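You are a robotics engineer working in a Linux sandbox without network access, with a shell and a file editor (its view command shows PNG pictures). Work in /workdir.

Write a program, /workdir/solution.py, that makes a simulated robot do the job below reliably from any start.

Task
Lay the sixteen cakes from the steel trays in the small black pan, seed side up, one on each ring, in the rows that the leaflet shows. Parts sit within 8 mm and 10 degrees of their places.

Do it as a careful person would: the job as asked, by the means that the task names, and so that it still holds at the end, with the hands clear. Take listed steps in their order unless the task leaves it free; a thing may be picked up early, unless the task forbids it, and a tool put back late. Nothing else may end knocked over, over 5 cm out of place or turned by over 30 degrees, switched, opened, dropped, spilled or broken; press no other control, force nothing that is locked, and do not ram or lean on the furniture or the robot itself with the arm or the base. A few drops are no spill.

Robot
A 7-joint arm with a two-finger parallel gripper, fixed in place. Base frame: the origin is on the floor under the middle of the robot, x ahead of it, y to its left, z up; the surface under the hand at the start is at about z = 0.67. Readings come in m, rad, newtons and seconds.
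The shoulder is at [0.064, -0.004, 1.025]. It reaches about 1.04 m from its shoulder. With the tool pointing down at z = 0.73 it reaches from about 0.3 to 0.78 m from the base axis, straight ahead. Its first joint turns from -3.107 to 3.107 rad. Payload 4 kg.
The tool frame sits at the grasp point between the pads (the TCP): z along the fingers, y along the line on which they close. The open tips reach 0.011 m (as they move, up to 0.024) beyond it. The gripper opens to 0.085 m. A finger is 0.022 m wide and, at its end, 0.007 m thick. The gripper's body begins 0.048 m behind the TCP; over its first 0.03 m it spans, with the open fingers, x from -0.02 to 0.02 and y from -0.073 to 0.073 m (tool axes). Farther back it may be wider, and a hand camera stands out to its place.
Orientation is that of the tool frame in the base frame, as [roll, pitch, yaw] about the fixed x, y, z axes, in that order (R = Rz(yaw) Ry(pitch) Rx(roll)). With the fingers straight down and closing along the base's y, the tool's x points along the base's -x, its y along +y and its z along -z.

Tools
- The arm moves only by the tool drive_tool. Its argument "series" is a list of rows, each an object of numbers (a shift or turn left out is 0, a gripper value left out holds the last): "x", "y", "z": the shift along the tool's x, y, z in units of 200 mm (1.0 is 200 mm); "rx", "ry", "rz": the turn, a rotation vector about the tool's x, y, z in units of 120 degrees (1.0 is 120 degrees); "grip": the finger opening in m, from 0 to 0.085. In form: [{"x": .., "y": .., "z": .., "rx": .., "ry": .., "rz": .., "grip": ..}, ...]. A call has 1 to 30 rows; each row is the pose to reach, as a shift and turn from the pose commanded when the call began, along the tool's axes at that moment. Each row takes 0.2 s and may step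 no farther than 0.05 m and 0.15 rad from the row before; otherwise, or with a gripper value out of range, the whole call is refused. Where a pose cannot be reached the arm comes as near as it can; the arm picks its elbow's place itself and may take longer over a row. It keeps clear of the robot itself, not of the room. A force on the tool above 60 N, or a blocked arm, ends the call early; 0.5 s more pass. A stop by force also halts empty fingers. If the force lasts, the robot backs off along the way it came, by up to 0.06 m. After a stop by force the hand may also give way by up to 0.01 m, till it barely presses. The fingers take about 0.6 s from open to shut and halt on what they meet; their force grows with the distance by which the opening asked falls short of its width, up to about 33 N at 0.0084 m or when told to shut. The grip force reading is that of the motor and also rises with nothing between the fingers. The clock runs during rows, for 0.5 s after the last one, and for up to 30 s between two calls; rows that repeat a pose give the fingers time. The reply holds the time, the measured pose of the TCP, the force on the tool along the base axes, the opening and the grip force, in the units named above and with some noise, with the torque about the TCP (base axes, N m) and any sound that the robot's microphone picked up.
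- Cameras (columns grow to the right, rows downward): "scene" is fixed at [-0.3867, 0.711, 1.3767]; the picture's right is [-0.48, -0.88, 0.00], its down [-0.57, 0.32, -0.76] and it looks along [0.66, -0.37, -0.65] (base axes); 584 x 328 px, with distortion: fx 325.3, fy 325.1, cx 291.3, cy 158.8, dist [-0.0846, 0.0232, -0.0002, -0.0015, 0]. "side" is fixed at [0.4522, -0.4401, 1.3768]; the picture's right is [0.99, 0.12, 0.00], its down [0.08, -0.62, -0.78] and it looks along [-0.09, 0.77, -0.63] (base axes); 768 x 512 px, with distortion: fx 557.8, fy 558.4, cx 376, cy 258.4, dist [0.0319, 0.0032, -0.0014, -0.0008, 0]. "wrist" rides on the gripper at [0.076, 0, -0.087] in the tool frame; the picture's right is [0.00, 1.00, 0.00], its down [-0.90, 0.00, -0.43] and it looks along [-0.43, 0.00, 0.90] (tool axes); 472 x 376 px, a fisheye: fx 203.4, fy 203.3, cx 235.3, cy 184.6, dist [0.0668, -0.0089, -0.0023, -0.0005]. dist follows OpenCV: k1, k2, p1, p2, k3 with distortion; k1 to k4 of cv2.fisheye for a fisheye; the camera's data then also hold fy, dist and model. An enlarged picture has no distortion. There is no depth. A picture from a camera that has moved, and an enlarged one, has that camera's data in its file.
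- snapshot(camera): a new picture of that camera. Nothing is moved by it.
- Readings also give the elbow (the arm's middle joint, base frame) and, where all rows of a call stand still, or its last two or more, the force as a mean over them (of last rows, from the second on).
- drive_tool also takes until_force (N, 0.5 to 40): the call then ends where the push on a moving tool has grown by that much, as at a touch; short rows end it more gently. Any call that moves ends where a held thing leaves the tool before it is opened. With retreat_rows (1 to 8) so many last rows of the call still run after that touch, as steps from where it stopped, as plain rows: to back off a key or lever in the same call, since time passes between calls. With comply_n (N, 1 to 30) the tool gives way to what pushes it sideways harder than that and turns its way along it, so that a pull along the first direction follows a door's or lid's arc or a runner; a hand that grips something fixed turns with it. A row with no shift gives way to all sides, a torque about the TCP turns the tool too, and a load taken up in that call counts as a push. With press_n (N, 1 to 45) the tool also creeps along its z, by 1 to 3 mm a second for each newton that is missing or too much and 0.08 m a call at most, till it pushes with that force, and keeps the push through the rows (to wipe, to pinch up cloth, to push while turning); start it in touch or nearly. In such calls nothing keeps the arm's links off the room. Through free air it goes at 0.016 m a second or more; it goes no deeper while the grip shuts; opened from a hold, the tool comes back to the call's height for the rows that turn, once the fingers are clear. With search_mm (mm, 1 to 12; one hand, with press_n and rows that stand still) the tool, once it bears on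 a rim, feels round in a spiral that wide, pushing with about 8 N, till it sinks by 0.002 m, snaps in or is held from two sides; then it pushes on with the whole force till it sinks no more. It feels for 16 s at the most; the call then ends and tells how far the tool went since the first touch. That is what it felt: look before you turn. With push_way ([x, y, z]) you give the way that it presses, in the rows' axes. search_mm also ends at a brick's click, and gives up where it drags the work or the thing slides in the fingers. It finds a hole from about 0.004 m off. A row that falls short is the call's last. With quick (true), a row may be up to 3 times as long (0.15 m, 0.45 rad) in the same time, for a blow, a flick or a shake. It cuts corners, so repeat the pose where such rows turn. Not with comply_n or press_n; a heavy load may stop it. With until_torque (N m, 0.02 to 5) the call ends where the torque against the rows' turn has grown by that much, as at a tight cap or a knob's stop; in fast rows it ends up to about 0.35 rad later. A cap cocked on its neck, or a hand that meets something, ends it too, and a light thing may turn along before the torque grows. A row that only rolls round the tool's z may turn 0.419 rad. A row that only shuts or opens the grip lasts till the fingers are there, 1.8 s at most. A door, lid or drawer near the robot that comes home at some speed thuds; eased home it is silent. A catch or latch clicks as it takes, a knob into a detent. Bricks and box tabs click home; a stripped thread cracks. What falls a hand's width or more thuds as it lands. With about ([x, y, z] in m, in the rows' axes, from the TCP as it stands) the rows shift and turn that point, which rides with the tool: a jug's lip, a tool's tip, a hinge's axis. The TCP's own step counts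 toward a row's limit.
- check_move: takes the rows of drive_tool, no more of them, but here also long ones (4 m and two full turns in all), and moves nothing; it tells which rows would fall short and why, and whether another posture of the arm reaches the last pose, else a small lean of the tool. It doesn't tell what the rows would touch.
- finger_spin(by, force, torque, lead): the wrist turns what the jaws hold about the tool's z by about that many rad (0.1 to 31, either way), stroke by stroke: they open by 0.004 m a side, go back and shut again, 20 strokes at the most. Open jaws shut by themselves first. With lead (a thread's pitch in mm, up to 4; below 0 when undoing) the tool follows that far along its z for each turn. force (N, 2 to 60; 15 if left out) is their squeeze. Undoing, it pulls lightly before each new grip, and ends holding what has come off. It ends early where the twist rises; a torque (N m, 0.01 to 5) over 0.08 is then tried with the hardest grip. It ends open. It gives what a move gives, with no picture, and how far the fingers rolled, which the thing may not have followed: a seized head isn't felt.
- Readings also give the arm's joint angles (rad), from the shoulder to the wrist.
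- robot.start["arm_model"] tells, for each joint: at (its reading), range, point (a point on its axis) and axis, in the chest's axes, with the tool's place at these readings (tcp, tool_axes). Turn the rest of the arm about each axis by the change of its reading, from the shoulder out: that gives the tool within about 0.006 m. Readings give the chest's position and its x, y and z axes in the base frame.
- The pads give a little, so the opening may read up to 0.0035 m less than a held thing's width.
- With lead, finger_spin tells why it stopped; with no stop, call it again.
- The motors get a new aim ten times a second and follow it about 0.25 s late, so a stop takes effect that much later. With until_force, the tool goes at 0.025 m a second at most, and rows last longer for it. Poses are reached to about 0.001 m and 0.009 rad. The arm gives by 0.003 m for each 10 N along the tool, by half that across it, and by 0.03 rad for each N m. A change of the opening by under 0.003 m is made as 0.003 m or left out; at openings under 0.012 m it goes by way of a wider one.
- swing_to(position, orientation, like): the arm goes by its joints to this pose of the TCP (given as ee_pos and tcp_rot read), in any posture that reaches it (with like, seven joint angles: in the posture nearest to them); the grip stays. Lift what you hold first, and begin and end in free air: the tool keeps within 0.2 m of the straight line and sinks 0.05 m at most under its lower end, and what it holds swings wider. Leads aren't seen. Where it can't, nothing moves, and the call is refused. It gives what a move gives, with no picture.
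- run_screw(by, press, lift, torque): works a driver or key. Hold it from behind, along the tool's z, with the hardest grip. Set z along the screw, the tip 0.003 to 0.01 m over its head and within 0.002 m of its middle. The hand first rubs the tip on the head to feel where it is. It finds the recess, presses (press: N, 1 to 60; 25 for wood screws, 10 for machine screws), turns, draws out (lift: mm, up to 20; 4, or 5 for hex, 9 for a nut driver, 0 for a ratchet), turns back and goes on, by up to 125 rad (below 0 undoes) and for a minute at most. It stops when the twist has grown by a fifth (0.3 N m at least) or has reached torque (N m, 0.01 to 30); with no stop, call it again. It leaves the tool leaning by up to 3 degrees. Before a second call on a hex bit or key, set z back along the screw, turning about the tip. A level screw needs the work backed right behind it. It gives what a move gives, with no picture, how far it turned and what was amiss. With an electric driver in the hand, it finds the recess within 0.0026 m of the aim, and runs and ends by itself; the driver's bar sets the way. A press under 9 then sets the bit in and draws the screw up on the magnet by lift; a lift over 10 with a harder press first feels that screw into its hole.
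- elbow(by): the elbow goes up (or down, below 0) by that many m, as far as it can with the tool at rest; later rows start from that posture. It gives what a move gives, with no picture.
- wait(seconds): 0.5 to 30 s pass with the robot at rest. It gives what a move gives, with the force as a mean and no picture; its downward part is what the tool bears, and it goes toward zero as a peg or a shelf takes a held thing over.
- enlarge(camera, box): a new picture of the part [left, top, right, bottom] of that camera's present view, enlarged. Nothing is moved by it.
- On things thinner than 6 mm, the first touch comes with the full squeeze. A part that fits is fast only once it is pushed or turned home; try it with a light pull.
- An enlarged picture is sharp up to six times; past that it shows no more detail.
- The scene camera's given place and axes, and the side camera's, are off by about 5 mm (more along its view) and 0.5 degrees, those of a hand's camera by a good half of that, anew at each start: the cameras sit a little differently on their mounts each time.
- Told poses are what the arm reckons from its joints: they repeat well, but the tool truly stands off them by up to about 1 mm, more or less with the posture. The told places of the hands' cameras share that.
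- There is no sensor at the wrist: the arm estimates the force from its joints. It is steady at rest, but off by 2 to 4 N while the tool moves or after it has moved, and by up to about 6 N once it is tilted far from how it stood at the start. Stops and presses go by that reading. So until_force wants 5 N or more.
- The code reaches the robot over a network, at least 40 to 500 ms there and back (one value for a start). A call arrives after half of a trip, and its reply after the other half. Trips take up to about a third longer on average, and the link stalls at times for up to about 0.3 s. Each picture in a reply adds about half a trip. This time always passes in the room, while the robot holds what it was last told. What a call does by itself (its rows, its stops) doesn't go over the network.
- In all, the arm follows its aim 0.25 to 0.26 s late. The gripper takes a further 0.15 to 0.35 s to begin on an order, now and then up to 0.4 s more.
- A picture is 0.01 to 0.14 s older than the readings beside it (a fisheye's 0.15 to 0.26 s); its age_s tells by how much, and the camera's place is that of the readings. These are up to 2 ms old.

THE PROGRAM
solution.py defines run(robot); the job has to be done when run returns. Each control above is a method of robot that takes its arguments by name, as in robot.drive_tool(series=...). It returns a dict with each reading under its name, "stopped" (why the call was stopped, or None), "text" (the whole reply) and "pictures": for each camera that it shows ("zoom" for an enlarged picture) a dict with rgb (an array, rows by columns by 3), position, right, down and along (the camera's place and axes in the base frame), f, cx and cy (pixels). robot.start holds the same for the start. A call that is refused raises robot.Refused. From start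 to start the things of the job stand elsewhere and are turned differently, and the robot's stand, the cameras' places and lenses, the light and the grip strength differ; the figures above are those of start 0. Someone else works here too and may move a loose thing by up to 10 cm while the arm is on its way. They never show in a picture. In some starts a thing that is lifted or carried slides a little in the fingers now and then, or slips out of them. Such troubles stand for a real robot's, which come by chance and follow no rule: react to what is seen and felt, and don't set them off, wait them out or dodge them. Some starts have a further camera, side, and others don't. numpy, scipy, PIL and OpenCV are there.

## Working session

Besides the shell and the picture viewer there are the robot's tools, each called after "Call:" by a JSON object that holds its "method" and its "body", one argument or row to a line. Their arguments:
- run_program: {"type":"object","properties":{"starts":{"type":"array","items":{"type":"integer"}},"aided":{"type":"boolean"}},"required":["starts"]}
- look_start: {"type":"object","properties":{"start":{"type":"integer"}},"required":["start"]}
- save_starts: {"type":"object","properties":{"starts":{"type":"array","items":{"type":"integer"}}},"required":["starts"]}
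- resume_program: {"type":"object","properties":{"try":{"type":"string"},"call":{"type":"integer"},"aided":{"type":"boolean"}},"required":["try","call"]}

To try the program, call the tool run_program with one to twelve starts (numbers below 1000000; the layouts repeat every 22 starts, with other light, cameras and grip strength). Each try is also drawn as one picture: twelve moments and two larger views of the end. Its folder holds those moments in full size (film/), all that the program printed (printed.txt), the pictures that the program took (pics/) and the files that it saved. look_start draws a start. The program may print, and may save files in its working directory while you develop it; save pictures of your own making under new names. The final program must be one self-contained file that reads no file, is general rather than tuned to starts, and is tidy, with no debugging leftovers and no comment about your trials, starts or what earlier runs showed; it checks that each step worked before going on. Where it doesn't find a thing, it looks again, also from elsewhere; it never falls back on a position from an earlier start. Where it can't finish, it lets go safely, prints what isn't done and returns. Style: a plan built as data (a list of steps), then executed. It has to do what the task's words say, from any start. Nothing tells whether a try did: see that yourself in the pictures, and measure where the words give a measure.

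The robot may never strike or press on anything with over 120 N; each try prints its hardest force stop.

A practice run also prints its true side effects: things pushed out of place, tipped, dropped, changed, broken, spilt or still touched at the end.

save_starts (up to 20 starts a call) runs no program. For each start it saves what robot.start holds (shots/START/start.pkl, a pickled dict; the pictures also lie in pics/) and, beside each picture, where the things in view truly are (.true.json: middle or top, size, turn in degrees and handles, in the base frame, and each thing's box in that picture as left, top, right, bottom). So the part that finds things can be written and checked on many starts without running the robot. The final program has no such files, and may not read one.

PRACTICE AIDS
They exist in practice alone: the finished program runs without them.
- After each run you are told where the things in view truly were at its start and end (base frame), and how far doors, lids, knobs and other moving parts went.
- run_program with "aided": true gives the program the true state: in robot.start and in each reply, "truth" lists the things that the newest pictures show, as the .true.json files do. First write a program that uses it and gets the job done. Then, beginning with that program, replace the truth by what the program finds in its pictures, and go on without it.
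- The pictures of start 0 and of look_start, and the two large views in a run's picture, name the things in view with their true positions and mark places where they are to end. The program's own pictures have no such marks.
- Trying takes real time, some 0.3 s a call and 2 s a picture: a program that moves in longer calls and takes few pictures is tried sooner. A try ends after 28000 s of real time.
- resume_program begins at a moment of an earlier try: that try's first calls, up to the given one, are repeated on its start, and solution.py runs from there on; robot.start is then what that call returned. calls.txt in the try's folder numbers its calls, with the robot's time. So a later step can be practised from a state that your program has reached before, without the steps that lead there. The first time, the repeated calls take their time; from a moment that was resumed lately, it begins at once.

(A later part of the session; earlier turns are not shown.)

Call:
{"method": "run_program", "body": {
  "starts": [200,201,202,203,204,205,206,207,208,209,210]
}}

```text
start 200: the program ran to its end; ended at 737 s after 395 calls; force stops 0; side effects: none; picture: runs/036_start200/film.png
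truly, at the start (base frame, m): red stamped cake middle [0.198, 0.584, 0.683], turned 1.0 degrees; red stamped cake middle [0.588, 0.096, 0.683], turned -150.0 degrees; red stamped cake middle [0.731, 0.156, 0.683], turned -70.0 degrees; red stamped cake middle [0.24, 0.738, 0.683], turned -10.0 degrees; black sesame cake middle [0.632, 0.149, 0.683], turned 165.0 degrees; black sesame cake middle [0.151, 0.538, 0.683], turned -35.0 degrees; black sesame cake middle [0.773, 0.209, 0.683], turned -127.0 degrees; black sesame cake middle [0.191, 0.689, 0.683], turned 156.0 degrees; golden sesame cake middle [0.095, 0.593, 0.683], turned -135.0 degrees; golden sesame cake middle [0.692, 0.104, 0.683], turned -138.0 degrees; golden sesame cake middle [0.293, 0.683, 0.683], turned 12.0 degrees; golden sesame cake middle [0.713, 0.257, 0.683], turned 20.0 degrees; golden sesame cake middle [0.649, 0.047, 0.683], turned -42.0 degrees; golden sesame cake middle [0.143, 0.642, 0.683], turned 97.0 degrees; golden sesame cake middle [0.672, 0.203, 0.683], turned -137.0 degrees; golden sesame cake middle [0.247, 0.636, 0.683], turned 44.0 degrees
truly, at the end (base frame, m): red stamped cake middle [0.454, 0.485, 0.683], turned 1.0 degrees; red stamped cake middle [0.514, 0.426, 0.683], turned -80.0 degrees; red stamped cake middle [0.573, 0.366, 0.683], turned -10.0 degrees; red stamped cake middle [0.395, 0.544, 0.683], turned -29.0 degrees; black sesame cake middle [0.467, 0.379, 0.683], turned -166.0 degrees; black sesame cake middle [0.407, 0.436, 0.683], turned -16.0 degrees; black sesame cake middle [0.527, 0.321, 0.683], turned -58.0 degrees; black sesame cake middle [0.346, 0.495, 0.683], turned -45.0 degrees; golden sesame cake middle [0.255, 0.404, 0.683], turned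 -146.0 degrees; golden sesame cake middle [0.48, 0.273, 0.683], turned -179.0 degrees; golden sesame cake middle [0.314, 0.346, 0.683], turned -127.0 degrees; golden sesame cake middle [0.434, 0.226, 0.683], turned -78.0 degrees; golden sesame cake middle [0.374, 0.287, 0.683], turned -12.0 degrees; golden sesame cake middle [0.302, 0.451, 0.683], turned 77.0 degrees; golden sesame cake middle [0.421, 0.332, 0.683], turned -107.0 degrees; golden sesame cake middle [0.362, 0.393, 0.683], turned 15.0 degrees
Done: all sixteen cakes lie on their rings, seed side up.

start 201: the program ran to its end; ended at 864 s after 419 calls; force stops 0; side effects: none; picture: runs/036_start201/film.png
truly, at the start (base frame, m): red stamped cake middle [0.118, 0.641, 0.683], turned 1.0 degrees; red stamped cake middle [0.543, 0.163, 0.683], turned -144.0 degrees; red stamped cake middle [0.68, 0.238, 0.683], turned -65.0 degrees; red stamped cake middle [0.159, 0.795, 0.683], turned -10.0 degrees; black sesame cake middle [0.581, 0.22, 0.683], turned 171.0 degrees; black sesame cake middle [0.071, 0.594, 0.683], turned -35.0 degrees; black sesame cake middle [0.717, 0.294, 0.683], turned -122.0 degrees; black sesame cake middle [0.111, 0.746, 0.683], turned 156.0 degrees; golden sesame cake middle [0.015, 0.649, 0.683], turned -135.0 degrees; golden sesame cake middle [0.646, 0.181, 0.683], turned -132.0 degrees; golden sesame cake middle [0.213, 0.74, 0.683], turned 13.0 degrees; golden sesame cake middle [0.652, 0.336, 0.683], turned 26.0 degrees; golden sesame cake middle [0.608, 0.121, 0.683], turned -36.0 degrees; golden sesame cake middle [0.063, 0.699, 0.683], turned 98.0 degrees; golden sesame cake middle [0.616, 0.278, 0.683], turned -132.0 degrees;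 golden sesame cake middle [0.166, 0.693, 0.683], turned 45.0 degrees
truly, at the end (base frame, m): red stamped cake middle [0.383, 0.556, 0.683], turned -7.0 degrees; red stamped cake middle [0.442, 0.496, 0.683], turned -84.0 degrees; red stamped cake middle [0.501, 0.437, 0.683], turned -15.0 degrees; red stamped cake middle [0.324, 0.616, 0.683], turned -70.0 degrees; black sesame cake middle [0.396, 0.449, 0.683], turned -159.0 degrees; black sesame cake middle [0.337, 0.509, 0.683], turned -6.0 degrees; black sesame cake middle [0.456, 0.391, 0.683], turned -62.0 degrees; black sesame cake middle [0.277, 0.569, 0.683], turned -85.0 degrees; golden sesame cake middle [0.183, 0.474, 0.683], turned -74.0 degrees; golden sesame cake middle [0.362, 0.298, 0.683], turned 0.0 degrees; golden sesame cake middle [0.244, 0.416, 0.683], turned 134.0 degrees; golden sesame cake middle [0.408, 0.344, 0.683], turned 41.0 degrees; golden sesame cake middle [0.303, 0.357, 0.683], turned -7.0 degrees; golden sesame cake middle [0.231, 0.522, 0.683], turned 86.0 degrees; golden sesame cake middle [0.35, 0.403, 0.683], turned -102.0 degrees; golden sesame cake middle [0.29, 0.463, 0.683], turned 25.0 degrees
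Done: all sixteen cakes lie on their rings, seed side up.

start 202: the program ran to its end; ended at 772 s after 408 calls; force stops 0; side effects: none; picture: runs/036_start202/film.png
truly, at the start (base frame, m): red stamped cake middle [0.147, 0.468, 0.683], turned -2.0 degrees; red stamped cake middle [0.553, -0.005, 0.683], turned -167.0 degrees; red stamped cake middle [0.707, 0.01, 0.683], turned -88.0 degrees; red stamped cake middle [0.196, 0.619, 0.683], turned -13.0 degrees; black sesame cake middle [0.61, 0.032, 0.683], turned 148.0 degrees; black sesame cake middle [0.098, 0.423, 0.683], turned -38.0 degrees; black sesame cake middle [0.764, 0.047, 0.683], turned -145.0 degrees; black sesame cake middle [0.146, 0.573, 0.683], turned 153.0 degrees; golden sesame cake middle [0.045, 0.481, 0.683], turned -138.0 degrees; golden sesame cake middle [0.654, -0.029, 0.683], turned -155.0 degrees; golden sesame cake middle [0.247, 0.562, 0.683], turned 10.0 degrees; golden sesame cake middle [0.72, 0.111, 0.683], turned 3.0 degrees; golden sesame cake middle [0.596, -0.07, 0.683], turned -59.0 degrees; golden sesame cake middle [0.096, 0.528, 0.683], turned 95.0 degrees; golden sesame cake middle [0.665, 0.072, 0.683], turned -154.0 degrees; golden sesame cake middle [0.198, 0.517, 0.683], turned 42.0 degrees
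truly, at the end (base frame, m): red stamped cake middle [0.419, 0.38, 0.683], turned -2.0 degrees; red stamped cake middle [0.478, 0.319, 0.683], turned -88.0 degrees; red stamped cake middle [0.537, 0.26, 0.683], turned -18.0 degrees; red stamped cake middle [0.359, 0.439, 0.683], turned -25.0 degrees; black sesame cake middle [0.432, 0.274, 0.683], turned -174.0 degrees; black sesame cake middle [0.313, 0.392, 0.683], turned 79.0 degrees; black sesame cake middle [0.49, 0.213, 0.683], turned -104.0 degrees; black sesame cake middle [0.373, 0.333, 0.683], turned 125.0 degrees; golden sesame cake middle [0.218, 0.298, 0.683], turned -138.0 degrees; golden sesame cake middle [0.398, 0.121, 0.683], turned -45.0 degrees; golden sesame cake middle [0.279, 0.239, 0.683], turned -57.0 degrees; golden sesame cake middle [0.444, 0.166, 0.683], turned -65.0 degrees; golden sesame cake middle [0.338, 0.179, 0.683], turned -29.0 degrees; golden sesame cake middle [0.266, 0.346, 0.683], turned 64.0 degrees; golden sesame cake middle [0.382, 0.225, 0.683], turned -111.0 degrees; golden sesame cake middle [0.325, 0.285, 0.683], turned 7.0 degrees
lay_on_ring failed: a cake isn't seen where it should be
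Done: all sixteen cakes lie on their rings, seed side up.

start 203: the program ran to its end; ended at 1059 s after 595 calls; force stops 0; side effects: none; picture: runs/036_start203/film.png
truly, at the start (base frame, m): red stamped cake middle [0.227, 0.475, 0.683], turned -3.0 degrees; red stamped cake middle [0.675, 0.037, 0.683], turned -149.0 degrees; red stamped cake middle [0.817, 0.099, 0.683], turned -69.0 degrees; red stamped cake middle [0.279, 0.625, 0.683], turned -14.0 degrees; black sesame cake middle [0.718, 0.09, 0.683], turned 166.0 degrees; black sesame cake middle [0.177, 0.432, 0.683], turned -39.0 degrees; black sesame cake middle [0.859, 0.152, 0.683], turned -127.0 degrees; black sesame cake middle [0.228, 0.58, 0.683], turned 152.0 degrees; golden sesame cake middle [0.125, 0.49, 0.683], turned -139.0 degrees; golden sesame cake middle [0.779, 0.046, 0.683], turned -137.0 degrees; golden sesame cake middle [0.329, 0.567, 0.683], turned 9.0 degrees; golden sesame cake middle [0.798, 0.2, 0.683], turned 21.0 degrees; golden sesame cake middle [0.737, -0.011, 0.683], turned -41.0 degrees; golden sesame cake middle [0.176, 0.537, 0.683], turned 94.0 degrees; golden sesame cake middle [0.758, 0.145, 0.683], turned -136.0 degrees; golden sesame cake middle [0.279, 0.523, 0.683], turned 41.0 degrees
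truly, at the end (base frame, m): red stamped cake middle [0.489, 0.379, 0.683], turned -3.0 degrees; red stamped cake middle [0.549, 0.32, 0.683], turned -78.0 degrees; red stamped cake middle [0.608, 0.261, 0.683], turned -29.0 degrees; red stamped cake middle [0.43, 0.439, 0.683], turned -25.0 degrees; black sesame cake middle [0.502, 0.273, 0.683], turned -175.0 degrees; black sesame cake middle [0.382, 0.393, 0.683], turned 5.0 degrees; black sesame cake middle [0.561, 0.215, 0.683], turned 123.0 degrees; black sesame cake middle [0.441, 0.332, 0.683], turned -102.0 degrees; golden sesame cake middle [0.289, 0.298, 0.683], turned -169.0 degrees; golden sesame cake middle [0.515, 0.167, 0.683], turned 19.0 degrees; golden sesame cake middle [0.347, 0.238, 0.683], turned -134.0 degrees; golden sesame cake middle [0.466, 0.119, 0.683], turned -69.0 degrees; golden sesame cake middle [0.408, 0.179, 0.683], turned -99.0 degrees; golden sesame cake middle [0.336, 0.346, 0.683], turned 60.0 degrees; golden sesame cake middle [0.455, 0.226, 0.683], turned -15.0 degrees; golden sesame cake middle [0.396, 0.286, 0.683], turned 11.0 degrees
stand_on_edge failed: a cake isn't seen where it should be
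Done: all sixteen cakes lie on their rings, seed side up.

start 204: the program ran to its end; ended at 989 s after 442 calls; force stops 0; side effects: none; picture: runs/036_start204/film.png
truly, at the start (base frame, m): red stamped cake middle [0.102, 0.632, 0.683], turned 4.0 degrees; red stamped cake middle [0.511, 0.179, 0.683], turned -170.0 degrees; red stamped cake middle [0.666, 0.187, 0.683], turned -90.0 degrees; red stamped cake middle [0.136, 0.787, 0.683], turned -7.0 degrees; black sesame cake middle [0.57, 0.214, 0.683], turned 145.0 degrees; black sesame cake middle [0.058, 0.583, 0.683], turned -32.0 degrees; black sesame cake middle [0.724, 0.222, 0.683], turned -147.0 degrees; black sesame cake middle [0.091, 0.736, 0.683], turned 159.0 degrees; golden sesame cake middle [0.0, 0.635, 0.683], turned -132.0 degrees; golden sesame cake middle [0.611, 0.151, 0.683], turned -158.0 degrees; golden sesame cake middle [0.193, 0.735, 0.683], turned 15.0 degrees; golden sesame cake middle [0.683, 0.288, 0.683], turned 1.0 degrees; golden sesame cake middle [0.552, 0.112, 0.683], turned -62.0 degrees; golden sesame cake middle [0.045, 0.687, 0.683], turned 100.0 degrees; golden sesame cake middle [0.626, 0.251, 0.683], turned -157.0 degrees; golden sesame cake middle [0.148, 0.686, 0.683], turned 47.0 degrees
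truly, at the end (base frame, m): red stamped cake middle [0.383, 0.556, 0.683], turned -6.0 degrees; red stamped cake middle [0.442, 0.497, 0.683], turned -99.0 degrees; red stamped cake middle [0.502, 0.437, 0.683], turned -30.0 degrees; red stamped cake middle [0.324, 0.616, 0.683], turned -68.0 degrees; black sesame cake middle [0.396, 0.45, 0.683], turned -143.0 degrees; black sesame cake middle [0.337, 0.51, 0.683], turned 38.0 degrees; black sesame cake middle [0.455, 0.391, 0.683], turned -87.0 degrees; black sesame cake middle [0.275, 0.568, 0.683], turned -14.0 degrees; golden sesame cake middle [0.183, 0.476, 0.683], turned -102.0 degrees; golden sesame cake middle [0.362, 0.298, 0.683], turned -9.0 degrees; golden sesame cake middle [0.242, 0.416, 0.683], turned 125.0 degrees; golden sesame cake middle [0.409, 0.344, 0.683], turned -136.0 degrees; golden sesame cake middle [0.302, 0.357, 0.683], turned -22.0 degrees; golden sesame cake middle [0.229, 0.522, 0.683], turned 89.0 degrees; golden sesame cake middle [0.349, 0.403, 0.683], turned -97.0 degrees; golden sesame cake middle [0.288, 0.462, 0.683], turned 27.0 degrees
lay_on_ring failed: a cake isn't seen where it should be
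Done: all sixteen cakes lie on their rings, seed side up.

start 205: the program ran to its end; ended at 854 s after 395 calls; force stops 0; side effects: none; picture: runs/036_start205/film.png
truly, at the start (base frame, m): red stamped cake middle [0.09, 0.613, 0.683], turned 4.0 degrees; red stamped cake middle [0.498, 0.158, 0.683], turned -153.0 degrees; red stamped cake middle [0.645, 0.21, 0.683], turned -74.0 degrees; red stamped cake middle [0.125, 0.768, 0.683], turned -8.0 degrees; black sesame cake middle [0.545, 0.208, 0.683], turned 161.0 degrees; black sesame cake middle [0.046, 0.564, 0.683], turned -33.0 degrees; black sesame cake middle [0.691, 0.259, 0.683], turned -131.0 degrees; black sesame cake middle [0.079, 0.717, 0.683], turned 158.0 degrees; golden sesame cake middle [-0.013, 0.616, 0.683], turned -133.0 degrees; golden sesame cake middle [0.603, 0.159, 0.683], turned -141.0 degrees; golden sesame cake middle [0.181, 0.716, 0.683], turned 15.0 degrees; golden sesame cake middle [0.634, 0.311, 0.683], turned 17.0 degrees; golden sesame cake middle [0.556, 0.106, 0.683], turned -46.0 degrees; golden sesame cake middle [0.033, 0.668, 0.683], turned 100.0 degrees; golden sesame cake middle [0.589, 0.26, 0.683], turned -141.0 degrees; golden sesame cake middle [0.137, 0.666, 0.683], turned 47.0 degrees
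truly, at the end (base frame, m): red stamped cake middle [0.347, 0.52, 0.683], turned -7.0 degrees; red stamped cake middle [0.407, 0.461, 0.683], turned -93.0 degrees; red stamped cake middle [0.467, 0.402, 0.683], turned -14.0 degrees; red stamped cake middle [0.289, 0.58, 0.683], turned -78.0 degrees; black sesame cake middle [0.361, 0.415, 0.683], turned -159.0 degrees; black sesame cake middle [0.301, 0.474, 0.683], turned 33.0 degrees; black sesame cake middle [0.421, 0.354, 0.683], turned -90.0 degrees; black sesame cake middle [0.242, 0.533, 0.683], turned 176.0 degrees; golden sesame cake middle [0.148, 0.44, 0.683], turned -102.0 degrees; golden sesame cake middle [0.373, 0.308, 0.683], turned -61.0 degrees; golden sesame cake middle [0.207, 0.38, 0.683], turned -146.0 degrees; golden sesame cake middle [0.327, 0.262, 0.683], turned -16.0 degrees; golden sesame cake middle [0.267, 0.321, 0.683], turned -5.0 degrees; golden sesame cake middle [0.195, 0.487, 0.683], turned 160.0 degrees; golden sesame cake middle [0.314, 0.367, 0.683], turned -91.0 degrees; golden sesame cake middle [0.254, 0.427, 0.683], turned 29.0 degrees
Done: all sixteen cakes lie on their rings, seed side up.

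start 206: the program ran to its end; ended at 827 s after 481 calls; force stops 0; side effects: none; picture: runs/036_start206/film.png
truly, at the start (base frame, m): red stamped cake middle [0.235, 0.486, 0.683], turned 0.0 degrees; red stamped cake middle [0.661, 0.022, 0.683], turned -152.0 degrees; red stamped cake middle [0.807, 0.076, 0.683], turned -73.0 degrees; red stamped cake middle [0.281, 0.638, 0.683], turned -11.0 degrees; black sesame cake middle [0.707, 0.073, 0.683], turned 163.0 degrees; black sesame cake middle [0.187, 0.44, 0.683], turned -36.0 degrees; black sesame cake middle [0.852, 0.126, 0.683], turned -130.0 degrees; black sesame cake middle [0.231, 0.591, 0.683], turned 155.0 degrees; golden sesame cake middle [0.133, 0.496, 0.683], turned -137.0 degrees; golden sesame cake middle [0.765, 0.025, 0.683], turned -140.0 degrees; golden sesame cake middle [0.333, 0.582, 0.683], turned 11.0 degrees; golden sesame cake middle [0.794, 0.177, 0.683], turned 18.0 degrees; golden sesame cake middle [0.72, -0.03, 0.683], turned -44.0 degrees; golden sesame cake middle [0.182, 0.545, 0.683], turned 96.0 degrees; golden sesame cake middle [0.75, 0.125, 0.683], turned -140.0 degrees; golden sesame cake middle [0.285, 0.536, 0.683], turned 43.0 degrees
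truly, at the end (base frame, m): red stamped cake middle [0.523, 0.415, 0.683], turned -3.0 degrees; red stamped cake middle [0.583, 0.355, 0.683], turned -82.0 degrees; red stamped cake middle [0.643, 0.296, 0.683], turned -56.0 degrees; red stamped cake middle [0.464, 0.474, 0.683], turned -22.0 degrees; black sesame cake middle [0.538, 0.309, 0.683], turned -168.0 degrees; black sesame cake middle [0.418, 0.427, 0.683], turned -6.0 degrees; black sesame cake middle [0.597, 0.25, 0.683], turned -50.0 degrees; black sesame cake middle [0.476, 0.367, 0.683], turned 147.0 degrees; golden sesame cake middle [0.324, 0.333, 0.683], turned -168.0 degrees; golden sesame cake middle [0.503, 0.156, 0.683], turned 4.0 degrees; golden sesame cake middle [0.383, 0.275, 0.683], turned -78.0 degrees; golden sesame cake middle [0.55, 0.202, 0.683], turned -158.0 degrees; golden sesame cake middle [0.444, 0.215, 0.683], turned -85.0 degrees; golden sesame cake middle [0.371, 0.381, 0.683], turned 76.0 degrees; golden sesame cake middle [0.491, 0.262, 0.683], turned -119.0 degrees; golden sesame cake middle [0.43, 0.321, 0.683], turned 12.0 degrees
Done: all sixteen cakes lie on their rings, seed side up.

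start 207: the program ran to its end; ended at 941 s after 456 calls; force stops 0; side effects: none; picture: runs/036_start207/film.png
truly, at the start (base frame, m): red stamped cake middle [0.212, 0.456, 0.683], turned 0.0 degrees; red stamped cake middle [0.568, -0.063, 0.683], turned -153.0 degrees; red stamped cake middle [0.715, -0.012, 0.683], turned -74.0 degrees; red stamped cake middle [0.258, 0.608, 0.683], turned -12.0 degrees; black sesame cake middle [0.615, -0.013, 0.683], turned 161.0 degrees; black sesame cake middle [0.165, 0.41, 0.683], turned -37.0 degrees; black sesame cake middle [0.761, 0.037, 0.683], turned -131.0 degrees; black sesame cake middle [0.209, 0.561, 0.683], turned 154.0 degrees; golden sesame cake middle [0.11, 0.467, 0.683], turned -137.0 degrees; golden sesame cake middle [0.672, -0.062, 0.683], turned -142.0 degrees; golden sesame cake middle [0.31, 0.552, 0.683], turned 11.0 degrees; golden sesame cake middle [0.704, 0.09, 0.683], turned 17.0 degrees; golden sesame cake middle [0.626, -0.116, 0.683], turned -46.0 degrees; golden sesame cake middle [0.16, 0.515, 0.683], turned 96.0 degrees; golden sesame cake middle [0.659, 0.039, 0.683], turned -141.0 degrees; golden sesame cake middle [0.263, 0.506, 0.683], turned 43.0 degrees
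truly, at the end (base frame, m): red stamped cake middle [0.455, 0.344, 0.683], turned -2.0 degrees; red stamped cake middle [0.513, 0.283, 0.683], turned -71.0 degrees; red stamped cake middle [0.573, 0.225, 0.683], turned -14.0 degrees; red stamped cake middle [0.395, 0.403, 0.683], turned -23.0 degrees; black sesame cake middle [0.467, 0.237, 0.683], turned -169.0 degrees; black sesame cake middle [0.408, 0.296, 0.683], turned 56.0 degrees; black sesame cake middle [0.526, 0.178, 0.683], turned -111.0 degrees; black sesame cake middle [0.348, 0.356, 0.683], turned 126.0 degrees; golden sesame cake middle [0.254, 0.263, 0.683], turned -169.0 degrees; golden sesame cake middle [0.432, 0.084, 0.683], turned -71.0 degrees; golden sesame cake middle [0.314, 0.203, 0.683], turned -138.0 degrees; golden sesame cake middle [0.479, 0.131, 0.683], turned 164.0 degrees; golden sesame cake middle [0.373, 0.143, 0.683], turned -35.0 degrees; golden sesame cake middle [0.301, 0.309, 0.683], turned 66.0 degrees; golden sesame cake middle [0.42, 0.19, 0.683], turned -121.0 degrees; golden sesame cake middle [0.361, 0.25, 0.683], turned 3.0 degrees
lay_on_ring failed: a cake isn't seen where it should be
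Done: all sixteen cakes lie on their rings, seed side up.

start 208: the program ran to its end; ended at 786 s after 381 calls; force stops 0; side effects: none; picture: runs/036_start208/film.png
truly, at the start (base frame, m): red stamped cake middle [0.147, 0.527, 0.683], turned 3.0 degrees; red stamped cake middle [0.626, 0.122, 0.683], turned -150.0 degrees; red stamped cake middle [0.769, 0.181, 0.683], turned -71.0 degrees; red stamped cake middle [0.184, 0.681, 0.683], turned -8.0 degrees; black sesame cake middle [0.67, 0.174, 0.683], turned 164.0 degrees; black sesame cake middle [0.102, 0.479, 0.683], turned -34.0 degrees; black sesame cake middle [0.812, 0.233, 0.683], turned -128.0 degrees; black sesame cake middle [0.137, 0.631, 0.683], turned 158.0 degrees; golden sesame cake middle [0.044, 0.532, 0.683], turned -134.0 degrees; golden sesame cake middle [0.73, 0.129, 0.683], turned -138.0 degrees; golden sesame cake middle [0.239, 0.628, 0.683], turned 14.0 degrees; golden sesame cake middle [0.753, 0.282, 0.683], turned 20.0 degrees; golden sesame cake middle [0.686, 0.072, 0.683], turned -42.0 degrees; golden sesame cake middle [0.091, 0.583, 0.683], turned 99.0 degrees; golden sesame cake middle [0.711, 0.228, 0.683], turned -138.0 degrees; golden sesame cake middle [0.194, 0.579, 0.683], turned 46.0 degrees
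truly, at the end (base frame, m): red stamped cake middle [0.419, 0.45, 0.683], turned -7.0 degrees; red stamped cake middle [0.479, 0.391, 0.683], turned -91.0 degrees; red stamped cake middle [0.538, 0.331, 0.683], turned -10.0 degrees; red stamped cake middle [0.359, 0.509, 0.683], turned -19.0 degrees; black sesame cake middle [0.432, 0.344, 0.683], turned -167.0 degrees; black sesame cake middle [0.313, 0.462, 0.683], turned 68.0 degrees; black sesame cake middle [0.49, 0.284, 0.683], turned 122.0 degrees; black sesame cake middle [0.371, 0.403, 0.683], turned -29.0 degrees; golden sesame cake middle [0.22, 0.369, 0.683], turned -83.0 degrees; golden sesame cake middle [0.444, 0.238, 0.683], turned 178.0 degrees; golden sesame cake middle [0.278, 0.309, 0.683], turned -67.0 degrees; golden sesame cake middle [0.397, 0.191, 0.683], turned -43.0 degrees; golden sesame cake middle [0.339, 0.251, 0.683], turned -23.0 degrees; golden sesame cake middle [0.266, 0.415, 0.683], turned 78.0 degrees; golden sesame cake middle [0.385, 0.296, 0.683], turned -107.0 degrees; golden sesame cake middle [0.325, 0.356, 0.683], turned 16.0 degrees
Done: all sixteen cakes lie on their rings, seed side up.

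start 209: the program ran to its end; ended at 866 s after 444 calls; force stops 0; side effects: none; picture: runs/036_start209/film.png
truly, at the start (base frame, m): red stamped cake middle [0.212, 0.451, 0.683], turned 3.0 degrees; red stamped cake middle [0.657, 0.048, 0.683], turned -165.0 degrees; red stamped cake middle [0.811, 0.067, 0.683], turned -86.0 degrees; red stamped cake middle [0.25, 0.605, 0.683], turned -9.0 degrees; black sesame cake middle [0.713, 0.087, 0.683], turned 149.0 degrees; black sesame cake middle [0.167, 0.403, 0.683], turned -34.0 degrees; black sesame cake middle [0.866, 0.106, 0.683], turned -143.0 degrees; black sesame cake middle [0.203, 0.555, 0.683], turned 158.0 degrees; golden sesame cake middle [0.109, 0.456, 0.683], turned -134.0 degrees; golden sesame cake middle [0.759, 0.027, 0.683], turned -154.0 degrees; golden sesame cake middle [0.305, 0.552, 0.683], turned 14.0 degrees; golden sesame cake middle [0.821, 0.169, 0.683], turned 5.0 degrees; golden sesame cake middle [0.702, -0.016, 0.683], turned -58.0 degrees; golden sesame cake middle [0.156, 0.507, 0.683], turned 99.0 degrees; golden sesame cake middle [0.767, 0.128, 0.683], turned -153.0 degrees; golden sesame cake middle [0.259, 0.503, 0.683], turned 46.0 degrees
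truly, at the end (base frame, m): red stamped cake middle [0.49, 0.379, 0.683], turned 2.0 degrees; red stamped cake middle [0.549, 0.319, 0.683], turned -94.0 degrees; red stamped cake middle [0.609, 0.26, 0.683], turned -36.0 degrees; red stamped cake middle [0.43, 0.438, 0.683], turned -19.0 degrees; black sesame cake middle [0.503, 0.272, 0.683], turned -177.0 degrees; black sesame cake middle [0.444, 0.332, 0.683], turned 34.0 degrees; black sesame cake middle [0.562, 0.212, 0.683], turned 76.0 degrees; black sesame cake middle [0.384, 0.391, 0.683], turned 146.0 degrees; golden sesame cake middle [0.291, 0.298, 0.683], turned -154.0 degrees; golden sesame cake middle [0.467, 0.119, 0.683], turned -34.0 degrees; golden sesame cake middle [0.35, 0.238, 0.683], turned 50.0 degrees; golden sesame cake middle [0.514, 0.166, 0.683], turned 151.0 degrees; golden sesame cake middle [0.41, 0.179, 0.683], turned -77.0 degrees; golden sesame cake middle [0.337, 0.345, 0.683], turned 70.0 degrees; golden sesame cake middle [0.455, 0.225, 0.683], turned -23.0 degrees; golden sesame cake middle [0.397, 0.286, 0.683], turned 7.0 degrees
Done: all sixteen cakes lie on their rings, seed side up.

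start 210: the program ran to its end; ended at 733 s after 429 calls; force stops 0; side effects: none; picture: runs/036_start210/film.png
truly, at the start (base frame, m): red stamped cake middle [0.172, 0.48, 0.683], turned 1.0 degrees; red stamped cake middle [0.611, 0.074, 0.683], turned -160.0 degrees; red stamped cake middle [0.762, 0.107, 0.683], turned -81.0 degrees; red stamped cake middle [0.213, 0.633, 0.683], turned -10.0 degrees; black sesame cake middle [0.663, 0.118, 0.683], turned 154.0 degrees; black sesame cake middle [0.125, 0.433, 0.683], turned -35.0 degrees; black sesame cake middle [0.814, 0.151, 0.683], turned -138.0 degrees; black sesame cake middle [0.165, 0.584, 0.683], turned 156.0 degrees; golden sesame cake middle [0.069, 0.487, 0.683], turned -135.0 degrees; golden sesame cake middle [0.714, 0.063, 0.683], turned -148.0 degrees; golden sesame cake middle [0.266, 0.579, 0.683], turned 13.0 degrees; golden sesame cake middle [0.763, 0.209, 0.683], turned 10.0 degrees; golden sesame cake middle [0.661, 0.015, 0.683], turned -52.0 degrees; golden sesame cake middle [0.117, 0.538, 0.683], turned 98.0 degrees; golden sesame cake middle [0.713, 0.164, 0.683], turned -148.0 degrees; golden sesame cake middle [0.22, 0.531, 0.683], turned 45.0 degrees
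truly, at the end (base frame, m): red stamped cake middle [0.454, 0.415, 0.683], turned -1.0 degrees; red stamped cake middle [0.513, 0.355, 0.683], turned -91.0 degrees; red stamped cake middle [0.573, 0.296, 0.683], turned -20.0 degrees; red stamped cake middle [0.394, 0.474, 0.683], turned -20.0 degrees; black sesame cake middle [0.468, 0.309, 0.683], turned -176.0 degrees; black sesame cake middle [0.407, 0.367, 0.683], turned 57.0 degrees; black sesame cake middle [0.525, 0.248, 0.683], turned 42.0 degrees; black sesame cake middle [0.347, 0.428, 0.683], turned 172.0 degrees; golden sesame cake middle [0.254, 0.334, 0.683], turned -125.0 degrees; golden sesame cake middle [0.433, 0.155, 0.683], turned 14.0 degrees; golden sesame cake middle [0.314, 0.274, 0.683], turned -47.0 degrees; golden sesame cake middle [0.48, 0.202, 0.683], turned -27.0 degrees; golden sesame cake middle [0.374, 0.215, 0.683], turned -23.0 degrees; golden sesame cake middle [0.301, 0.38, 0.683], turned 99.0 degrees; golden sesame cake middle [0.42, 0.261, 0.683], turned -116.0 degrees; golden sesame cake middle [0.361, 0.321, 0.683], turned 5.0 degrees
Done: all sixteen cakes lie on their rings, seed side up.
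```

```bash
cd /workdir && md5sum solution.py && cat dev/endp.py && python3 dev/endp.py '036*'
```

```text
50a2b55587152c472cf018cf8c65c21e  solution.py
"""End check from pics/ alone: endp.py 'NNN*'"""
import sys, glob, json, os
sys.path.insert(0,'/workdir')
from solution import *
ims=[]
for d in sorted(glob.glob('/workdir/runs/'+sys.argv[1])):
    fs=sorted(glob.glob(d+'/pics/*.png'), key=lambda f:int(os.path.basename(f).split('_')[0]))
    num={int(os.path.basename(f).split('_')[0]):f for f in fs}
    z=[n for n,f in num.items() if 'zoom' in f]
    q=[n for n in z if all(m in z for m in range(n-3,n))][-1]
    def view(n):
        p=json.load(open(num[n][:-4]+'.json')); p['rgb']=cv2.imread(num[n])[...,::-1].copy(); return View(p)
    wide=view(max(n for n in num if n<q-3))
    pan,_=seek_pan([wide],wide.footprint()[0],0.2); pan=fit_pan([wide],pan) or pan
    loc=np.stack(np.meshgrid(np.arange(.145,-.145,-.0008),np.arange(.185,-.185,-.0008),indexing='ij'),-1)
    P=pan.to_world(loc,.685); im=np.zeros(P.shape[:2]+(3,),np.uint8); best=np.full(P.shape[:2],9.)
    for n in range(q-3,q+1):
        v=view(n); px=v.project(P).astype(np.float32); a=cv2.remap(v.picture['rgb'][...,::-1].copy(),px,None,cv2.INTER_AREA)
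        dd=apart(P,v.footprint()[0]); m=(dd<best)&(a.sum(-1)>0); im[m]=a[m]; best[m]=dd[m]
    cv2.putText(im,d.split('start')[-1],(2,16),0,.6,(0,255,0),2); ims.append(im)
while len(ims)%4: ims.append(0*ims[0])
cv2.imwrite('/workdir/v/endp.png',np.vstack([np.hstack(ims[i:i+4]) for i in range(0,len(ims),4)]))
```

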